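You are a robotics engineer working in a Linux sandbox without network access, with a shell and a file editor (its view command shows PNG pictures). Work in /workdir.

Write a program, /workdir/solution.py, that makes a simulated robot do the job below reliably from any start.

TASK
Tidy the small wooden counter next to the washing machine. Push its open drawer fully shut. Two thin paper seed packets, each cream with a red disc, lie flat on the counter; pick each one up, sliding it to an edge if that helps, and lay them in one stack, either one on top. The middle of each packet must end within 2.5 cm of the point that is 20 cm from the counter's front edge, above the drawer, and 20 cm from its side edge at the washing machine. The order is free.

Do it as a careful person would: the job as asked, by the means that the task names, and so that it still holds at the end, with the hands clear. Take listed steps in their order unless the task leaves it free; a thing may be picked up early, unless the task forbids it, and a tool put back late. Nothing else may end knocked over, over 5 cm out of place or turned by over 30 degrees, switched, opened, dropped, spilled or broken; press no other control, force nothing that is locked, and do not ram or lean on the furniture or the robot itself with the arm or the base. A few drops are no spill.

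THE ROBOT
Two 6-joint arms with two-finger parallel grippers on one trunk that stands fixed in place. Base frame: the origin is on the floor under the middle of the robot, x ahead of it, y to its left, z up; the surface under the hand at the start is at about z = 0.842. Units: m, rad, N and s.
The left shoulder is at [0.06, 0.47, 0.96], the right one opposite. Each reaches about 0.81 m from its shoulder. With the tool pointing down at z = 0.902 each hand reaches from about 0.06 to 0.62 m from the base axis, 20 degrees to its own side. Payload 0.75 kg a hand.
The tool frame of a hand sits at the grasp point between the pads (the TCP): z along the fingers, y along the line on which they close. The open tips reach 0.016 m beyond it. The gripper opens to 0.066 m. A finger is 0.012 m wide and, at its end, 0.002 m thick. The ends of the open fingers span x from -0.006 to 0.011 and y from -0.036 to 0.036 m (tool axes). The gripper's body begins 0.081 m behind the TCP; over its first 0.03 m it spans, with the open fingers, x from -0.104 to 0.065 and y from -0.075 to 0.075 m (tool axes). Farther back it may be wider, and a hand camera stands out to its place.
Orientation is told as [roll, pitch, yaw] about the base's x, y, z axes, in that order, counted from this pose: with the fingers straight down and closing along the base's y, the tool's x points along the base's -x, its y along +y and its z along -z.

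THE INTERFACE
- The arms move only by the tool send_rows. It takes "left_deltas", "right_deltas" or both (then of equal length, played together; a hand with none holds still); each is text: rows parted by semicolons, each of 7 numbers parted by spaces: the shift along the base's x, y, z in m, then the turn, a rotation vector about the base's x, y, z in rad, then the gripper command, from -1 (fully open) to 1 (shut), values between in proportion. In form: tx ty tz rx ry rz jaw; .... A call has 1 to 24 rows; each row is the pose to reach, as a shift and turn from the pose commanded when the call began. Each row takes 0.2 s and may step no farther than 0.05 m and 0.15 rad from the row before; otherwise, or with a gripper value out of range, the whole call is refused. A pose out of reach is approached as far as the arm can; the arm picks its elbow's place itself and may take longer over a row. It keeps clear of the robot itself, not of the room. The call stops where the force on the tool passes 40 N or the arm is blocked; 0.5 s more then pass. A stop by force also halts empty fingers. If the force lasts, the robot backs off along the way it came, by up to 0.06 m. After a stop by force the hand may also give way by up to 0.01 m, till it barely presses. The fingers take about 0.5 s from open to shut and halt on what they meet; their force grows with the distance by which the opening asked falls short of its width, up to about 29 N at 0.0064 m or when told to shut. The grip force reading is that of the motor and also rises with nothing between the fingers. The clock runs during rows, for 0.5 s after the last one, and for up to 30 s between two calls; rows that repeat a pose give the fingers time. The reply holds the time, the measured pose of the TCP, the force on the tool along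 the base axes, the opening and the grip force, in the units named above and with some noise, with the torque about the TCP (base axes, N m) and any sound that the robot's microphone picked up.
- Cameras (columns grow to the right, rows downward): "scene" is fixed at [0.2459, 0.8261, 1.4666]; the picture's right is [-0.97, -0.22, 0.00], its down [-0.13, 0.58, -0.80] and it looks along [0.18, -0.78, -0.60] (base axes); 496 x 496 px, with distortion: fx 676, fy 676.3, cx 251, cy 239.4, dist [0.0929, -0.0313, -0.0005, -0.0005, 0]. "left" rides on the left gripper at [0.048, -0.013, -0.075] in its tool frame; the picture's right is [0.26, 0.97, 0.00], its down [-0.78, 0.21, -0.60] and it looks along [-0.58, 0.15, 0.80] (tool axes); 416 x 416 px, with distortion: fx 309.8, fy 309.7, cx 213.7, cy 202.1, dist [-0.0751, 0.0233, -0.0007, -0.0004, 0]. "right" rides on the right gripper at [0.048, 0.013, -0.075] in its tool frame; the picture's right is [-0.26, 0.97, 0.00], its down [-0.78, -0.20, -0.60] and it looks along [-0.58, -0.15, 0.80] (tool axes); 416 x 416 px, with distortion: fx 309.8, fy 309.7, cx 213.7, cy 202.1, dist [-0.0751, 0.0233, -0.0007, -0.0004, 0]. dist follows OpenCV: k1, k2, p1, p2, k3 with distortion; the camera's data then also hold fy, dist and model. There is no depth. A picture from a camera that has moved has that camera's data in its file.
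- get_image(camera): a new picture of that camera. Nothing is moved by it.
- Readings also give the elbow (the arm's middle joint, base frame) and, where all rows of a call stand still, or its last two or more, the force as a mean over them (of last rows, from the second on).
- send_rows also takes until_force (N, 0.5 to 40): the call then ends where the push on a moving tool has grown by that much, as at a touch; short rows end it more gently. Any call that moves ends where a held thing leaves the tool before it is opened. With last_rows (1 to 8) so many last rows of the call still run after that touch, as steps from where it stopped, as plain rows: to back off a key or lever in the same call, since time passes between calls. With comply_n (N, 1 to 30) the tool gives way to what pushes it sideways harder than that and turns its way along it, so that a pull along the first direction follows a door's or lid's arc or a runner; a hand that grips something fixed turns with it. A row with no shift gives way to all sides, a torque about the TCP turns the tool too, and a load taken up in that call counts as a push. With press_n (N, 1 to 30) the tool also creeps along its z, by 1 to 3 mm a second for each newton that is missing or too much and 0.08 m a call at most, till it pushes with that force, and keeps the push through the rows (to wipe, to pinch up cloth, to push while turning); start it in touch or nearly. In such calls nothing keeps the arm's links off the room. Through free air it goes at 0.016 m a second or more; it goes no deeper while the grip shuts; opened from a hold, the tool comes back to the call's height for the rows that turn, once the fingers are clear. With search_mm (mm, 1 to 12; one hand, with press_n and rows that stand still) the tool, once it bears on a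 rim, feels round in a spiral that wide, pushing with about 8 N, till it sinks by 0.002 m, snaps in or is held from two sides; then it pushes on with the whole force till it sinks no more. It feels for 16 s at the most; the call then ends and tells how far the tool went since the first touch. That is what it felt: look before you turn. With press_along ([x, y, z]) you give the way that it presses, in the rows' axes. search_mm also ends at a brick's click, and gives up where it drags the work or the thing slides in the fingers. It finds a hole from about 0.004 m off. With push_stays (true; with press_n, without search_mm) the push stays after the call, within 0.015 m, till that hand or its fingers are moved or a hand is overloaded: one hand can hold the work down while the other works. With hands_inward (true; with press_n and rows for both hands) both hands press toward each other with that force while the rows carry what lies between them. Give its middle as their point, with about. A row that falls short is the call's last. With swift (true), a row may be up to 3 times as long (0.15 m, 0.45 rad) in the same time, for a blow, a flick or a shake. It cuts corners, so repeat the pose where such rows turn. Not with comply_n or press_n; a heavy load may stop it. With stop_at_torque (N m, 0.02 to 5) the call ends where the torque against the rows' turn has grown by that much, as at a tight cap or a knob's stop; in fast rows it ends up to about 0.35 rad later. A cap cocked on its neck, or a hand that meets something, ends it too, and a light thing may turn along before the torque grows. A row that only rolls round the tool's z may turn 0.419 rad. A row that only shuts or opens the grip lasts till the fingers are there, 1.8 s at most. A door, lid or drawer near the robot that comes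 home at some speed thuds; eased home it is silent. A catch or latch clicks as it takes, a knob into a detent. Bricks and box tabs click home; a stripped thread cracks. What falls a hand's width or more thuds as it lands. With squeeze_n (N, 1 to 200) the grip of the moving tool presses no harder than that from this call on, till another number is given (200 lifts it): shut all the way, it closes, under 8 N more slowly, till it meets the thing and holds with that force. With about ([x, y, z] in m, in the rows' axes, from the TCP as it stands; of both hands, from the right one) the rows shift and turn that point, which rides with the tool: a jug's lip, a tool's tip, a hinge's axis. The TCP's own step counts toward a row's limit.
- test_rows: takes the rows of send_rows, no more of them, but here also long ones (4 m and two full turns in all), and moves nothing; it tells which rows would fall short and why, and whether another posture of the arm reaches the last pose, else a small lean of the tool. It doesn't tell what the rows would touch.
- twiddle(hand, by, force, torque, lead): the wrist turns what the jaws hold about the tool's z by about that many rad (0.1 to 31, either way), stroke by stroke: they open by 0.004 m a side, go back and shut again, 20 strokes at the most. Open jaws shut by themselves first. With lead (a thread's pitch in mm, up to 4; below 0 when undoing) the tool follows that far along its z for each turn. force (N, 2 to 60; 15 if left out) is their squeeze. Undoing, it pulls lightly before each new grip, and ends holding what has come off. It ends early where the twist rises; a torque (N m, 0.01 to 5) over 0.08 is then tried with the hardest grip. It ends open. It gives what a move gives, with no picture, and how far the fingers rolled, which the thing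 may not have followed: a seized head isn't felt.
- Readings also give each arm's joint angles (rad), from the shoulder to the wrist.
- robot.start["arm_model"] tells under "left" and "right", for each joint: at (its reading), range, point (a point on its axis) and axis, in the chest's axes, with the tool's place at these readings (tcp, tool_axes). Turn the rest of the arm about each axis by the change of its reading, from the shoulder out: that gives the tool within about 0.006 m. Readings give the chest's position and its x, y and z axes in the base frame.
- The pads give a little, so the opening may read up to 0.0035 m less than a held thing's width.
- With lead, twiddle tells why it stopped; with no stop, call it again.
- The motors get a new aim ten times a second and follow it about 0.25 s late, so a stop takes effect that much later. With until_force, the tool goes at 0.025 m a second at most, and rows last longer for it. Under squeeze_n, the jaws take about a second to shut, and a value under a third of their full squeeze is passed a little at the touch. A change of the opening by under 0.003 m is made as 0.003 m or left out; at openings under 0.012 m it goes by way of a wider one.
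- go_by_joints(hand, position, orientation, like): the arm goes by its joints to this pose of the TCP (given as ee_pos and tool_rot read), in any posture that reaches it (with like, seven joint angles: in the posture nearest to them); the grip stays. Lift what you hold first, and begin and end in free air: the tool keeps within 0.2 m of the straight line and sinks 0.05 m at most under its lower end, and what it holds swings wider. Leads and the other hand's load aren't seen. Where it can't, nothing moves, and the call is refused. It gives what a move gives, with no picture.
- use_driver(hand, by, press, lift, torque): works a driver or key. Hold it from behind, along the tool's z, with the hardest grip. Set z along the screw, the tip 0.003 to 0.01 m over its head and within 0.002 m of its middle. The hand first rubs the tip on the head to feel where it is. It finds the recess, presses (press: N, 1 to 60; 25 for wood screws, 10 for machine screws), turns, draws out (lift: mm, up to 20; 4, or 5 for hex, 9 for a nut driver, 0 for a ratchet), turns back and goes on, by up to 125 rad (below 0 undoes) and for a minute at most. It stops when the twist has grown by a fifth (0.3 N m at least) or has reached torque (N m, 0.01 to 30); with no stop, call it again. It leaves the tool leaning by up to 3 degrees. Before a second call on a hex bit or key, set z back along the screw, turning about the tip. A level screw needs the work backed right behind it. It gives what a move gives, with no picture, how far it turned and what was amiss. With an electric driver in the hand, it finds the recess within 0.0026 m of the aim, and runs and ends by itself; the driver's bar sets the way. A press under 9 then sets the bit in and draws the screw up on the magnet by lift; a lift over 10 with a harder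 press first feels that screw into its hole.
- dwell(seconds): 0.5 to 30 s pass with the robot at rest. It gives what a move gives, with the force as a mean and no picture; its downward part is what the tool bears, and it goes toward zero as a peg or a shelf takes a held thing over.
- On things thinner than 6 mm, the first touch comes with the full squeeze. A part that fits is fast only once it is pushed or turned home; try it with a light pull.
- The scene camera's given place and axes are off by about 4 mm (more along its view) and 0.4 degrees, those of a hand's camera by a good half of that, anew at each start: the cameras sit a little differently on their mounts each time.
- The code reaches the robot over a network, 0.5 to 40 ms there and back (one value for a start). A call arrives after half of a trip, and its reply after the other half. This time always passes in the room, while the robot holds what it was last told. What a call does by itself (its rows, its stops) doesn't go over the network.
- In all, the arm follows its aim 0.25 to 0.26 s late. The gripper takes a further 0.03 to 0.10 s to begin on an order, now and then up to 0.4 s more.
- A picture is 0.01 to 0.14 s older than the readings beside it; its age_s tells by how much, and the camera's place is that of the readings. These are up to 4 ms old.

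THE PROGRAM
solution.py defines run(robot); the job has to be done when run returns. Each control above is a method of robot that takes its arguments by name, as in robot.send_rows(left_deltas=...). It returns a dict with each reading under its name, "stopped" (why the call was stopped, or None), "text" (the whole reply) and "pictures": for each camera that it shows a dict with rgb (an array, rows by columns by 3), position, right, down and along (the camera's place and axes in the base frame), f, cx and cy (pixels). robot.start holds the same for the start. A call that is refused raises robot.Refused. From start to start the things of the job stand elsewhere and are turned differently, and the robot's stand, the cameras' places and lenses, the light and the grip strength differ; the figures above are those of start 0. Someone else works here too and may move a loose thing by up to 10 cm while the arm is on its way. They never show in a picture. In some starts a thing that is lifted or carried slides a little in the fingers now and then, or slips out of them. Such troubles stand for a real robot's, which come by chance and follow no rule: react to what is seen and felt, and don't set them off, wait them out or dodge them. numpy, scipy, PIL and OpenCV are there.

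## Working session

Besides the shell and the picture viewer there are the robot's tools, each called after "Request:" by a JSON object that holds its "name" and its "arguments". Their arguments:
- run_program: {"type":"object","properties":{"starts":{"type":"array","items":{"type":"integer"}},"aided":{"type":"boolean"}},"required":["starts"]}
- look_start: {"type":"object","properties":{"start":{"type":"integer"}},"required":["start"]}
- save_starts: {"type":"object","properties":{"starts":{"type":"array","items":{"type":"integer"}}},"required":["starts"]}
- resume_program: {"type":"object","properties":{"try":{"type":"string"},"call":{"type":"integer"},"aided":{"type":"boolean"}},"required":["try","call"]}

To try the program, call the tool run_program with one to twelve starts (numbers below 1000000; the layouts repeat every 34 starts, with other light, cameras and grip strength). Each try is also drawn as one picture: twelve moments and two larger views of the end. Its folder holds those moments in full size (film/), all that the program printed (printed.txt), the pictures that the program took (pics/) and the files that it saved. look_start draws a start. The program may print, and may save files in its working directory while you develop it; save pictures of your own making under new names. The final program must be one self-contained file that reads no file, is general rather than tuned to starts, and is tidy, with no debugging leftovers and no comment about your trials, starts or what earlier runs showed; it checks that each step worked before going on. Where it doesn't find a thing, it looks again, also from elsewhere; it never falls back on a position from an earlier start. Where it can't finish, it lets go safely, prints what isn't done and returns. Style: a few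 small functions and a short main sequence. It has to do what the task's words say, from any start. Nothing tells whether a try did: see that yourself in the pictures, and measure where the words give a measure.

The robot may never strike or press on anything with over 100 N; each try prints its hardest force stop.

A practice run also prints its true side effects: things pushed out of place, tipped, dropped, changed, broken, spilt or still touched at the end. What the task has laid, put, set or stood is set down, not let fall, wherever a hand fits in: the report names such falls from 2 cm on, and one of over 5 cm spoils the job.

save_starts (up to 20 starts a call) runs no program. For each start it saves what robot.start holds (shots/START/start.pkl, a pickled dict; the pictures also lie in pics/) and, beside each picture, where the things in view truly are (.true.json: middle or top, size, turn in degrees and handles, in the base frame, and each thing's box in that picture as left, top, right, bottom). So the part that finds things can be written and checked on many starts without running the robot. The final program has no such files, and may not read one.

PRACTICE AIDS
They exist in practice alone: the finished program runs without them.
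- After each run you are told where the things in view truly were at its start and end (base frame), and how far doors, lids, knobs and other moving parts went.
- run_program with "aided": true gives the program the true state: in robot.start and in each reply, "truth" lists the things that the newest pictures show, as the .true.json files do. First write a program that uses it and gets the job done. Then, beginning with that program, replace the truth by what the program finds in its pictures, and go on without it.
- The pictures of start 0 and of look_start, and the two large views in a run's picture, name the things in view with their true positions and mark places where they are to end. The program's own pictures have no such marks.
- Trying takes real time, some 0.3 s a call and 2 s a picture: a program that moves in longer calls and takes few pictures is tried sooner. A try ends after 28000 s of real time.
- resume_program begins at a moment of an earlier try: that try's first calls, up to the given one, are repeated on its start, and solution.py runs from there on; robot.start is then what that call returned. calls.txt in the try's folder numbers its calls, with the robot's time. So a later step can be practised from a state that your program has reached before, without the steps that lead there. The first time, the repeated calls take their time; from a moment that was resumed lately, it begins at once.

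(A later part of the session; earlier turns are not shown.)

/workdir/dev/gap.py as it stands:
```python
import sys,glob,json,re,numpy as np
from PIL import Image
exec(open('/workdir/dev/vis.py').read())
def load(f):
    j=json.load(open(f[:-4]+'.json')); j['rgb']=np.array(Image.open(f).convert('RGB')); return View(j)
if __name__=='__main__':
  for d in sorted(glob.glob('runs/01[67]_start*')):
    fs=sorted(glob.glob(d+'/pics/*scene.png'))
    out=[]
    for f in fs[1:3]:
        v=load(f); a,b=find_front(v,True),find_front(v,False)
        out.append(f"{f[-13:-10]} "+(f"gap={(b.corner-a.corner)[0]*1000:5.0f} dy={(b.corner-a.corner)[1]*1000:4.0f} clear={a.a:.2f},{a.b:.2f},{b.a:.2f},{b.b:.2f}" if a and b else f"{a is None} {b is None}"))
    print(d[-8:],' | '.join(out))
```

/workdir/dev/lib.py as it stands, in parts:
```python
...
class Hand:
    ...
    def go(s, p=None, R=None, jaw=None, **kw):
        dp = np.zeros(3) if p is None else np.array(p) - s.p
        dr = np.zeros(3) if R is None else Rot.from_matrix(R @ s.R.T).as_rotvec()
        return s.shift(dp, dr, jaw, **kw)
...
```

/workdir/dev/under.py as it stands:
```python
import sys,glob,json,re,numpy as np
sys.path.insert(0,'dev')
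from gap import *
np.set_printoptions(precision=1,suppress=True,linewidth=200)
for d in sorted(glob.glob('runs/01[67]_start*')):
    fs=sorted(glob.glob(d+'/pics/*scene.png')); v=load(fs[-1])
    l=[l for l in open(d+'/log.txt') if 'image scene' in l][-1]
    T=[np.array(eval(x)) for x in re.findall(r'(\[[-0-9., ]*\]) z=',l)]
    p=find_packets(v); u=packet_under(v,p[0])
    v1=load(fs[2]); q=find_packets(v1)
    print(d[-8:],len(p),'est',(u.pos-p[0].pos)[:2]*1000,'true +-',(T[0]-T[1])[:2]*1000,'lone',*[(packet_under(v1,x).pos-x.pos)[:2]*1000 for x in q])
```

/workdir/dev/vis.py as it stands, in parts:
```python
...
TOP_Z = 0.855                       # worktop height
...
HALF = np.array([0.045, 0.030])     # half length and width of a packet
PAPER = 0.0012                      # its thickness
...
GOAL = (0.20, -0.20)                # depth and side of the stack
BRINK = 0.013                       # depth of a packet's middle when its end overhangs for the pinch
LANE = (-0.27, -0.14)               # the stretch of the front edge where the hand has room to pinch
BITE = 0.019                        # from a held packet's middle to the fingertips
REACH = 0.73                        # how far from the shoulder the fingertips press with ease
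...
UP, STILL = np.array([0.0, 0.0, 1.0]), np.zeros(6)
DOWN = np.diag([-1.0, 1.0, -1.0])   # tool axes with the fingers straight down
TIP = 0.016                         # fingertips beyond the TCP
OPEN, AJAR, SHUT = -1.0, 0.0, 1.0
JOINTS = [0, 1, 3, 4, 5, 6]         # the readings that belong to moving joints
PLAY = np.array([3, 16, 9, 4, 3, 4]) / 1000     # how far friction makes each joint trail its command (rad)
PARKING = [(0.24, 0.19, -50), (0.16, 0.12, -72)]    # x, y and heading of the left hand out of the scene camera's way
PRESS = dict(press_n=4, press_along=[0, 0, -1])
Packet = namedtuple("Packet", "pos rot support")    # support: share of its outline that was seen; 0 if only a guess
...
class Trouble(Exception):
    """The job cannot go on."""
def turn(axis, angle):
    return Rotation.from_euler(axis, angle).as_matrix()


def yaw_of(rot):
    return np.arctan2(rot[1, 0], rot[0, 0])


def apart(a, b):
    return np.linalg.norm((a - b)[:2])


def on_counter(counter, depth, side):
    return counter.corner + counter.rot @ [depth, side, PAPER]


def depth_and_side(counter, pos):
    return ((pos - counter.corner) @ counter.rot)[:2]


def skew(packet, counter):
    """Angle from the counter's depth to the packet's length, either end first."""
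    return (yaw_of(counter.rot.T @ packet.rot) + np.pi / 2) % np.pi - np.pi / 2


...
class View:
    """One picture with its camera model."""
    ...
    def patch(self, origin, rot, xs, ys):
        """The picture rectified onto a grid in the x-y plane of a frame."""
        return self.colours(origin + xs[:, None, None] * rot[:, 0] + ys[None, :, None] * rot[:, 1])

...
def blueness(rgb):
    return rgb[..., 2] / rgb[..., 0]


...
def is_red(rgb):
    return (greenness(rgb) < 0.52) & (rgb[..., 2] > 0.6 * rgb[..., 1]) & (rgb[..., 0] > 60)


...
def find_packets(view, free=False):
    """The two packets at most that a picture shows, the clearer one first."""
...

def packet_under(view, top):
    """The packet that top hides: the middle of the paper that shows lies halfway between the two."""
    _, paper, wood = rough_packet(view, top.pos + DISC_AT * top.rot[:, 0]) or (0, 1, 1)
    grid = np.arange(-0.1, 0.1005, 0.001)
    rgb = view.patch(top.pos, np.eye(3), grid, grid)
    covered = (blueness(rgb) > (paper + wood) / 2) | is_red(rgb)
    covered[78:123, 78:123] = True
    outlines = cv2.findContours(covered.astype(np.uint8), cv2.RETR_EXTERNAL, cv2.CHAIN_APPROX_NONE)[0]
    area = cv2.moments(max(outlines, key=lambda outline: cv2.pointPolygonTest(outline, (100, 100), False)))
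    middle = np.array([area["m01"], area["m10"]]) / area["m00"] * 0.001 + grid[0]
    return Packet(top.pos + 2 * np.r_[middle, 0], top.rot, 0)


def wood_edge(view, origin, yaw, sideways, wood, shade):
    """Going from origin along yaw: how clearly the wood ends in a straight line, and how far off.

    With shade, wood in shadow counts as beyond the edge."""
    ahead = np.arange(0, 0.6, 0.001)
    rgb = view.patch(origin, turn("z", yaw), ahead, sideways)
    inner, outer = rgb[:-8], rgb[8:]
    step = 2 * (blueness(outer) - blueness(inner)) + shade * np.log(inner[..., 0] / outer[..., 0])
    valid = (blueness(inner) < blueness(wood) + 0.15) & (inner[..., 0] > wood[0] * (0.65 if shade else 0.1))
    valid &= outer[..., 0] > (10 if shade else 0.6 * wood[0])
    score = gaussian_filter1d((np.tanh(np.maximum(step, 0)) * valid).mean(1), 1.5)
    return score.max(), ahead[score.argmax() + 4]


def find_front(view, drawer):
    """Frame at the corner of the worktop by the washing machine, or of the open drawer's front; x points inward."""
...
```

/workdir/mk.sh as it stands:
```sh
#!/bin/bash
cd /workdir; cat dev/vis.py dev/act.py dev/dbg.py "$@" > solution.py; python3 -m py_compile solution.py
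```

```bash
cd /workdir && python3 - <<'E'
s=open('dev/vis.py').read()
a=s.index('def packet_under'); b=s.index('def wood_edge')
s=s[:a]+'''def packet_under(view, top):
    """The packet that top hides: the middle of all the paper that shows lies halfway between the two."""
    grid = np.linspace(-0.1, 0.1, 201)
    rgb = view.patch(top.pos, np.eye(3), grid, grid)
    blue, core = blueness(rgb), np.hypot(*np.meshgrid(grid, grid)) < HALF[1]
    paper, wood = np.median(blue[core & ~is_red(rgb)]), np.median(blue)
    covered = core | is_red(rgb) | (blue > (paper + wood) / 2)
    outlines = cv2.findContours(covered.astype(np.uint8), cv2.RETR_EXTERNAL, cv2.CHAIN_APPROX_NONE)[0]
    area = cv2.moments(max(outlines, key=lambda outline: cv2.pointPolygonTest(outline, (100, 100), False)))
    middle = np.interp([area["m01"] / area["m00"], area["m10"] / area["m00"]], np.arange(len(grid)), grid)
    return Packet(top.pos + 2 * np.r_[middle, 0], top.rot, 0)


'''+s[b:]
open('dev/vis.py','w').write(s)
E
python3 dev/under.py | cut -c1-60 | awk 'NR%2'
cat > dev/act.py <<'E'


# ---------------------------------------------------------------- moving

def aim(heading, dip, roll=90):
    """Tool axes for fingers that point toward heading and dip below level (degrees).

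    At a roll of 90 one finger is above the other, and the camera on their left."""
    heading, dip, roll = np.radians([heading, dip - 90, roll])
    return turn("z", heading) @ turn("y", dip) @ DOWN @ turn("z", roll)


class Arm:
    """One arm, moved in straight lines by the place of its shut fingertips."""

    def __init__(self, robot, side):
        self.robot, self.side = robot, side
        model = robot.start["arm_model"][side]
        self.zero, self.pivots, self.axes = (np.array(model[key])[JOINTS] for key in ("at", "point", "axis"))
        self.tool, self.jaw = np.array(model["tcp"]), OPEN
        self.slack = np.zeros(6)    # the way each joint last turned, from -1 to 1
        self.bias = np.zeros(3)     # from a place as the scene camera gives it to the same place in the readings
        self.sight = 0.003          # from a height as the hand's camera gives it to the same height in the readings
        self.read(robot.start)

    def read(self, reply):
        self.rot = turn("xyz", reply[self.side + "_tool_rot"]) @ DOWN
        self.tip = reply[self.side + "_ee_pos"] + TIP * self.rot[:, 2]
        self.joints = np.array(reply[self.side + "_joint angles"])[JOINTS]
        self.holding = self.jaw == SHUT and PAPER / 2 < reply[self.side + "_opening"] < 4 * PAPER

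    def look(self, camera):
        return View(self.robot.get_image(camera=camera)["pictures"][camera])

    def jacobian(self, joints):
        rot, shift, pivots, axes = np.eye(3), np.zeros(3), [], []
        for pivot, axis, angle in zip(self.pivots, self.axes, joints - self.zero):
            pivots.append(rot @ pivot + shift)
            axes.append(rot @ axis)
            step = Rotation.from_rotvec(axis * angle).as_matrix()
            rot, shift = rot @ step, shift + rot @ (pivot - step @ pivot)
        return np.vstack([np.cross(axes, rot @ self.tool + shift - pivots).T, np.transpose(axes)])

    def way_to(self, tip, rot):
        """Shift of the TCP and rotation vector from here to a pose."""
        return np.r_[tip - self.tip - TIP * (rot - self.rot)[:, 2], Rotation.from_matrix(rot @ self.rot.T).as_rotvec()]

    def rows_along(self, step, count, play):
        """Rows of equal steps, with an extra one that takes up the play wherever a joint reverses."""
        rows, joints = [STILL], self.joints
        for _ in range(count):
            jacobian = self.jacobian(joints)
            change = np.linalg.solve(jacobian.T @ jacobian + 1e-4 * np.eye(6), jacobian.T @ step)
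            slack = np.clip(self.slack + change / 0.001, -1, 1)
            if abs(slack - self.slack).max() > 0.3:
                rows.append(rows[-1] + jacobian @ (play * (slack - self.slack)))
                self.slack = slack
            rows.append(rows[-1] + step)
            joints = joints + change
        return rows[1:25]

    def send(self, rows, **options):
        """Play rows; False if the call was stopped."""
        text = "; ".join(" ".join(f"{value:.5f}" for value in (*row, self.jaw)) for row in rows)
        reply = self.robot.send_rows(**{self.side + "_deltas": text}, **options)
        self.read(reply)
        if reply["stopped"]:
            self.slack = np.zeros(6)
        return not reply["stopped"]

    def move(self, tip, rot, step=0.03, **options):
        """Go to a pose, by step metres a row; False if stopped on the way."""
        way = self.way_to(tip, rot)
        count = max(np.linalg.norm(way[:3]) / step, np.linalg.norm(way[3:]) / min(10 * step, 0.12), 0.1)
        calls = int(np.ceil(count / 18))
        count, play = int(np.ceil(count / calls)), 0 if "press_n" in options else PLAY
        return all(self.send(self.rows_along(self.way_to(tip, rot) / (count * left), count, play), **options)
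                   for left in range(calls, 0, -1))

    def reach(self, tip, rot, step=0.03, within=0.003):
        """Move, and correct what the soft joints leave over; False if stopped or still well short."""
        for _ in range(4):
            if not self.move(tip, rot, step):
                return False
            if np.linalg.norm(self.tip - tip) < within:
                break
        return np.linalg.norm(self.tip - tip) < 0.012

    def grip(self, jaw):
        self.jaw = jaw
        self.send([STILL] * 3)

    def let_go(self):
        """Part the fingers and draw them back from over and under a packet."""
        self.grip(AJAR)
        ahead = self.rot[:, 2] * [1, 1, 0]
        self.move(self.tip - 0.05 * ahead / np.linalg.norm(ahead) + 0.012 * UP, self.rot, 0.01)

    def park(self, place=PARKING[0]):
        """Rise clear of the counter and draw back out of the scene camera's way."""
        x, y, heading, roll = np.r_[place, 90] * (1 if self.side == "left" else [1, -1, -1, -1])
        if self.tip[2] < TOP_Z + 0.07:
            self.move(np.r_[self.tip[:2], TOP_Z + 0.09], self.rot)
        self.jaw = OPEN
        self.move(np.array([x, y, TOP_Z + 0.11]), aim(heading, 52, roll), 0.04)


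# ---------------------------------------------------------------- looking

def scene_views(arm):
    """Pictures from the scene camera, with the arm parked in one place and then in another."""
    for place in PARKING:
        arm.park(place)
        yield arm.look("scene")


def hand_views(arm):
    """Pictures from the hand's camera, from several places above the counter's front."""
    for y in (0.20, 0.10, 0.0):
        arm.move(np.array([0.28, y, TOP_Z + 0.22]), DOWN, 0.04)
        yield arm.look(arm.side)


def seek_front(views, drawer):
    """The first of these pictures that shows the front of the drawer or of the worktop, and that front."""
    for view in views:
        front = find_front(view, drawer)
        if front:
            return view, front
    raise Trouble(f"the {'drawer' if drawer else 'worktop'} is nowhere to be seen")


def survey(arm, stacked):
    """Both packets, the clearer one first. With stacked, one may lie hidden under the other."""
    for view in scene_views(arm):
        packets = find_packets(view)
        if len(packets) == 1 and stacked:
            packets += [p for p in [packet_under(view, packets[0])] if apart(p.pos, packets[0].pos) < 0.06]
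        if len(packets) == 2:
            return packets
    for view in hand_views(arm):
        for seen in find_packets(view, free=True):
            if all(apart(seen.pos - arm.bias, known.pos) > 0.07 for known in packets):
                packets.append(Packet(np.r_[seen.pos[:2], TOP_Z + PAPER], seen.rot, 0))
        if len(packets) >= 2:
            return packets[:2]
    raise Trouble("a seed packet is nowhere to be seen")


def locate(arm, packet, heading, dip, offset, tolerance):
    """Hover at an offset from a packet and return its middle as the hand's camera sees it.

    None if it is not where it was expected: then it has been moved, or the bias was wrong and is set anew."""
    expected, rot = packet.pos + arm.bias, aim(heading, dip)
    arm.move(expected + offset + 0.09 * UP, rot, 0.04)
    for height in (0.06, 0.10):
        arm.reach(expected + offset + height * UP, rot, within=0.008)
        seen = [p.pos for p in find_packets(arm.look(arm.side), free=True) if np.linalg.norm(p.pos - expected) < 0.07]
        if seen:
            middle = min(seen, key=lambda pos: apart(pos, expected))
            if apart(middle, expected) < tolerance:
                return middle
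            arm.bias[:2] = (middle - packet.pos)[:2]
            return None
    arm.bias[:2] = 0
    return None


# ---------------------------------------------------------------- the drawer

def push_drawer(arm, drawer):
    """Ease the drawer in with the shut fingertips until it goes no farther; returns where they got to."""
    inward = drawer.rot[:, 0]

    def pose(travel):
        tip = drawer.corner + drawer.rot @ [travel - 0.045, -0.17, -0.08]
        return tip, aim(np.degrees(yaw_of(drawer.rot)), np.interp(tip[0], [0.26, 0.38], [82, 45]), 0)

    arm.jaw = SHUT
    if arm.move(pose(0)[0] + 0.17 * UP, pose(0)[1]) and arm.move(*pose(0), 0.015):
        for travel in np.arange(0.034, 0.3, 0.034):
            if not arm.move(*pose(travel), 0.002):
                break
    home = arm.tip
    arm.move(home - 0.06 * inward + 0.02 * UP, arm.rot, 0.015)
    arm.move(np.r_[arm.tip[:2], TOP_Z + 0.11], arm.rot)
    return home


def shut_drawer(arm):
    """Shut the drawer, till touch and picture both put its front at the worktop's; returns the worktop's frame."""
    _, drawer = seek_front(chain(scene_views(arm), hand_views(arm)), True)
    for _ in range(3):
        home = push_drawer(arm, drawer)
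        view, counter = seek_front(scene_views(arm), False)
        _, drawer = seek_front(chain([view], scene_views(arm), hand_views(arm)), True)
        felt, seen = depth_and_side(counter, home)[0], depth_and_side(counter, drawer.corner)[0]
        if abs(felt) < 0.04 and abs(seen) < 0.03:
            arm.bias[0] = felt - 0.005
            return counter
    raise Trouble("the drawer does not go home")


# ---------------------------------------------------------------- the packets

def slide(arm, packet, target, spin=0.0, grab=0 * UP):
    """Press the shut fingertips on a packet, at grab from its middle, and slide it to target, turning it by spin."""
    x, y, _ = packet.pos + arm.bias + grab - arm.pivots[0]
    heading = max(np.degrees(np.arctan2(y, x)), np.interp(np.hypot(x, y), [0.58, 0.70, 0.76], [0, -32, -42]))
    rot = aim(heading, np.interp(np.hypot(x, y), [0.66, 0.76], [50, 40]))
    middle = locate(arm, packet, heading, 45, grab - 0.02 * turn("z", np.radians(heading))[:, 0], 0.008)
    if middle is None:
        return
    arm.jaw = SHUT
    if arm.move(middle + grab + 0.033 * UP, rot, 0.015) and arm.reach(middle + grab + 0.011 * UP, rot, 0.008, 0.005):
        arm.send([STILL] * 12, **PRESS)
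        shift = target + turn("z", spin) @ grab - packet.pos - grab
        end = arm.tip + shift * (1 - 0.004 / np.linalg.norm(shift))     # the springy arm goes on as it lifts off
        rot = turn("z", spin) @ arm.rot
        for _ in range(3):
            if not arm.move(np.r_[end[:2], arm.tip[2]], rot, 0.006, **PRESS) or apart(arm.tip, end) < 0.002:
                break
        arm.bias, arm.sight = np.r_[middle[:2], arm.tip[2]] - packet.pos, arm.tip[2] - middle[2]
        arm.slack[1] = 1
    arm.move(arm.tip + 0.03 * UP, arm.rot, 0.008)


def pick_up(arm, packet, counter):
    """Pinch a packet by the end that overhangs the front edge; True if the fingers hold it."""
    heading = yaw_of(counter.rot) + skew(packet, counter)
    along, rot = turn("z", heading)[:, 0], aim(np.degrees(heading), 25)
    middle = locate(arm, packet, np.degrees(heading), 25, -0.05 * along, 0.02)
    if middle is None:
        return False
    bite = middle - BITE * along + (0.008 + arm.sight) * UP
    before = bite - 0.036 * along
    if arm.move(before + 0.035 * UP, rot, 0.015) and arm.reach(before, rot, 0.01) and arm.reach(bite, rot, 0.006):
        arm.grip(SHUT)
    if not arm.holding:
        arm.grip(OPEN)
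        arm.move(before, rot, 0.01)
    return arm.holding


def lay_down(arm, goal, counter):
    """Carry the held packet low over the worktop, tilt its far end down at the goal, and let go."""
    along, heading = counter.rot[:, 0], np.degrees(yaw_of(counter.rot))
    rest = goal + arm.bias - (BITE + 0.004) * along
    if (arm.move(arm.tip + 0.035 * along + 0.042 * UP, aim(heading, 24), 0.01) and arm.holding
            and arm.move(rest + 0.008 * along + 0.056 * UP, aim(heading, 24), 0.02) and arm.holding):
        arm.reach(rest + 0.022 * UP, aim(heading, 42), 0.006)
    arm.let_go()


def grab_for(arm, packet, other):
    """Where to press a packet, from its middle: near the rim if it overlaps the other or lies far off."""
    if apart(packet.pos, other.pos) < 0.065:
        toward = packet.pos - other.pos
    elif apart(packet.pos + arm.bias, arm.pivots[0]) > REACH:
        toward = arm.pivots[0] - packet.pos
    else:
        return 0 * UP
    local = (toward @ packet.rot)[:2]
    return packet.rot[:, :2] @ np.clip(0.07 * local / np.linalg.norm(local), 0.012 - HALF, HALF - 0.012)


def advance(arm, packet, other, counter):
    """Take a loose packet one step on: round the other, into the open, over the edge, or up and to the goal.

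    True if it was picked up."""
    (depth, side), (other_depth, other_side) = (depth_and_side(counter, p.pos) for p in (packet, other))
    grab, spin = grab_for(arm, packet, other), np.clip(-skew(packet, counter), -0.6, 0.6)
    ready = packet.support and not grab.any() and abs(spin) < 0.4 and depth < 0.13
    if ready and depth < BRINK + 0.008:
        if not pick_up(arm, packet, counter):
            return False
        lay_down(arm, on_counter(counter, *GOAL), counter)
        return True
    if other_depth < depth - 0.02 and abs(side - other_side) < 0.085:
        stop = depth - 0.02, other_side + np.copysign(0.105, side - other_side)
    else:
        stop = BRINK if ready else 0.08, np.clip(side, *LANE)
    slide(arm, packet, on_counter(counter, *stop), spin, grab)
    return False


def stack_packets(arm, counter):
    """Look and take one step at a time, until a look shows one stack at the goal."""
    goal, lifts = on_counter(counter, *GOAL), 0
    for _ in range(24):
        top, under = survey(arm, lifts >= 2)
        near, far = sorted((top, under), key=lambda p: apart(p.pos, goal))
        spread, middle = apart(top.pos, under.pos), (top.pos + under.pos) / 2
        if lifts and spread < 0.02:
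            if apart(middle, goal) < 0.01:
                return
            slide(arm, top, top.pos + goal - middle)
        elif spread < 0.065 and not under.support:
            lifts += advance(arm, top, under, counter)
        elif lifts and apart(near.pos, goal) < 0.03:
            if apart(near.pos, goal) > 0.01 and spread > 0.11:
                slide(arm, near, goal)
            else:
                lifts += advance(arm, far, near, counter)
        elif depth_and_side(counter, far.pos)[0] < 0.03:
            lifts += advance(arm, far, near, counter)
        else:
            lifts += advance(arm, near, far, counter)
    raise Trouble("the packets do not come to lie in one stack at the goal")


def run(robot):
    arm, undone = Arm(robot, "left"), "shutting the drawer and stacking the seed packets"
    try:
        Arm(robot, "right").park()
        counter = shut_drawer(arm)
        undone = "stacking the seed packets"
        stack_packets(arm, counter)
        print("Done: the drawer is shut and the seed packets lie stacked at the goal.")
    except (Trouble, robot.Refused) as trouble:
        print(f"Not done: {undone} ({trouble}).")
        if arm.holding:
            arm.let_go()
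        arm.park()
E
cat > dev/dbg.py <<'E'


# ---- development hooks
import pickle, sys, traceback
np.set_printoptions(precision=4, suppress=True, linewidth=250)
_LOG, _N, _C = [], [0], {}
def note(*a):
    _LOG.append(" ".join(str(x) for x in a))
def _who():
    return ">".join(f"{f.name}:{f.lineno}" for f in traceback.extract_stack()[:-2] if f.name not in ("move", "reach", "<genexpr>", "send", "run", "<module>", "_run", "wrapped") and "solution" in f.filename)[-30:]
class _Spy:
    def __init__(s, robot):
        s.robot, s.start, s.Refused = robot, robot.start, robot.Refused
    def send_rows(s, **kw):
        r = s.robot.send_rows(**kw); _N[0] += 1
        side = "left" if "left_deltas" in kw else "right"
        rows = kw[side + "_deltas"].split(";")
        R = turn("xyz", r[side + "_tool_rot"]) @ DOWN; z = R[:, 2]; tip = r[side + "_ee_pos"] + TIP * z
        heard = [l for l in r["text"].split("\n") if l.startswith("heard")]
        note(f"{_N[0]:3d} {r['time']:6.1f} {side[0]} {_who():30s} n={len(rows):2d} tip={tip} h={np.degrees(np.arctan2(z[1], z[0])):.0f} d={np.degrees(np.arcsin(-z[2])):.0f}",
             f"F={np.round(r[side + '_contact_force']).astype(int)} o={r[side + '_opening']} g={r[side + '_gripper_force']:.0f} q={np.round(r[side + '_joint angles'], 2)[[3, 4, 5]]}", *heard, (r["stopped"] or "")[:150])
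        return r
    def get_image(s, camera):
        r = s.robot.get_image(camera=camera); _N[0] += 1
        t = r.get("truth") or []
        t = t["things"] if isinstance(t, dict) else t
        note(f"{_N[0]:3d} image {camera}", *[f"{x['centre']} z={[c[2] for c in x['own_corners']]} open={x.get('lies_open')}" for x in t if x["name"] == "seed packet"])
        return r
def _wrap(name, tell):
    f = globals()[name]
    def wrapped(*a, **k):
        out = f(*a, **k); tell(out, *a, **k); return out
    globals()[name] = wrapped
_mm = lambda v: np.round(np.asarray(v) * 1000).astype(int).tolist()
def _pk(p):
    c = _C.get("counter")
    return _mm(depth_and_side(c, p.pos)) + [round(np.degrees(skew(p, c))), round(float(p.support), 2)] if c else p.pos
_wrap("find_packets", lambda out, *a, **k: note("    found", *[f"{p.pos} yaw={np.degrees(yaw_of(p.rot)):.0f} s={p.support:.2f}" for p in out]))
_wrap("shut_drawer", lambda out, arm: (_C.update(counter=out), note("counter", out.corner, round(np.degrees(yaw_of(out.rot)), 1), "bias", _mm(arm.bias))))
_wrap("survey", lambda out, arm, stacked: note("survey", f"@{_N[0]}", *map(_pk, out)))
_wrap("locate", lambda out, arm, packet, *a: note("bias", "RELOOK" if out is None else _mm(out - packet.pos), "now", _mm(arm.bias)))
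_wrap("slide", lambda out, arm, packet, target, spin=0, grab=0 * UP: note("note slide to", _mm(depth_and_side(_C["counter"], target)), "spin", round(np.degrees(spin)), "grab", _mm(grab), "bias", _mm(arm.bias), "sight", _mm(arm.sight)))
_wrap("pick_up", lambda out, *a: note("note pick", out))
_run = run
def run(robot):
    try:
        _run(_Spy(robot))
    finally:
        open("log.txt", "w").write("\n".join(_LOG) + "\n")
E
cat > dev/sum.py <<'E'
import sys,glob,re
# usage: sum.py run [starts] -> compact story of each start
for f in sorted(glob.glob(f'/workdir/runs/{sys.argv[1]}_start*/log.txt'),key=lambda f:int(re.search(r'start(\d+)',f).group(1))):
    if len(sys.argv)>2 and re.search(r'start(\d+)',f).group(1) not in sys.argv[2:]: continue
    print('\n==',f.split('/')[-2],open(f.replace('log.txt','printed.txt')).read().strip()[:150],end='')
    for l in open(f):
        l=l.rstrip().replace('np.float64','').replace(', ',' ')
        if l.startswith(('survey','counter')): print('\n ',l[:200].replace('survey ',''),end='')
        elif l.startswith('bias RELOOK'): print(' |',l[5:],end='')
        elif l.startswith('note'): print(' |',l[5:].replace(' grab [0 0 0]',''),end='')
        elif 'stopped' in l and 'push_drawer' not in l: print(' |',re.sub(r' +',' ',re.sub(r' q=\[[^]]*\]','',l))[:200],end='')
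print()
E
./mk.sh && python3 - <<'E'
import pickle,numpy as np
d=pickle.load(open('/workdir/shots/0/start.pkl','rb')); print(np.array(d['arm_model']['left']['point'])[:2], d.keys())
import sys; sys.path.insert(0,'/workdir/dev')
E
cd dev && sed -i "s/for side,p,R in \[.*/for side,p,R in [('left',[0.232,0.198,0.978],(-50,52,90)),('left',[0.157,0.129,0.978],(-72,52,90)),('left',[0.28,0.2,1.09],(0,90,0)),('left',[0.28,0.0,1.09],(0,90,0)),/" occ.py && python3 occ.py | tail -8 | cut -c1-250
```

```text
_start10 1 est [  0.7 -11.5] true +- [ 1. -9.] lone [-0.2 -1
_start12 1 est [6. 2.] true +- [5. 1.] lone [-0.3  0.8] [-0.
6_start5 1 est [ 4.8 -5.8] true +- [ 5. -4.] lone [-0.5 -2. 
6_start8 1 est [ 6.  -7.5] true +- [ 6. -5.] lone [ 0. -2.] 
_start13 1 est [ 2.6 -1.2] true +- [ 5. -4.] lone [-0.7  0.7
_start15 1 est [ 4.1 -7.9] true +- [ 4. -5.] lone [-0.7 -2.4
_start18 1 est [5.  1.3] true +- [6. 0.] lone [-0.7  0.6] [-
_start20 1 est [-1.1 -1.1] true +- [-2.  0.] lone [-0.1 -1.7
_start22 1 est [ 4.2 -6. ] true +- [ 4. -4.] lone [-0.1 -2. 
_start24 1 est [4. 2.] true +- [5. 2.] lone [-0.4  0.5] [-1.
[[ 0.06   0.47  -0.048]
 [ 0.06   0.47   0.   ]] dict_keys(['stopped', 'text', 'time', 'left_ee_pos', 'left_tool_rot', 'left_contact_force', 'left_torque', 'left_opening', 'left_gripper_force', 'left_joint angles', 'left_elbow', 'right_ee_pos', 'right_tool_rot', 'right_contact_force', 'right_torque', 'right_opening', 'right_gripper_force', 'right_joint angles', 'right_elbow', 'chest position', 'chest axes', 'pictures', 'arm_model'])
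left [0.232, 0.198, 0.978] (-50, 52, 90) [ 1.089 -0.439  2.427 -0.272  0.519 -1.162] {'e2': [63]}
left [0.157, 0.129, 0.978] (-72, 52, 90) [ 1.314 -0.326  2.337 -0.08   0.47  -1.456] {}
left [0.28, 0.2, 1.09] (0, 90, 0) [ 0.887 -0.033  1.511  0.001  1.664  0.886] {'p2': [24, 28, 33, 41, 58], 'e2': [24, 28, 33, 41, 58], 'e1': [28, 41, 58], 'corner': [58]}
left [0.28, 0.0, 1.09] (0, 90, 0) [1.133 0.83  0.154 0.001 2.158 1.132] {'e2': [28, 41], 'corner': [39]}
right [0.06, -0.24, 1.0] (90, 90, 0) [ 1.571 -0.407  2.176 -0.     1.373 -0.001] {}
right [0.15, -0.2, 1.0] (70, 90, 0) [ 1.249 -0.222  2.014  0.     1.35   0.027] {}
right [0.3, -0.45, 1.0] (0, 90, 0) [ 0.083 -0.369  2.146  0.     1.365  0.083] {'p1': [5, 32, 72], 'p2': [5, 16, 26, 32, 36, 42, 43, 51, 56, 72], 'e1': [5, 32, 43, 72], 'e2': [5, 32, 36, 42, 43, 51, 72], 'corner': [5, 72], 'goal': [32, 43, 72]}
right [0.2, -0.15, 0.96] (60, 45, -90) [ 1.234 -0.338  2.477 -0.537  0.261 -0.917] {}
```

```bash
cd /workdir && sed -i 's/for y in (0.20, 0.10, 0.0):/for y in (0.20, 0.12, 0.04):/' dev/act.py && ./mk.sh && wc -l dev/vis.py dev/act.py
```

```text
  273 dev/vis.py
  324 dev/act.py
  597 total
```

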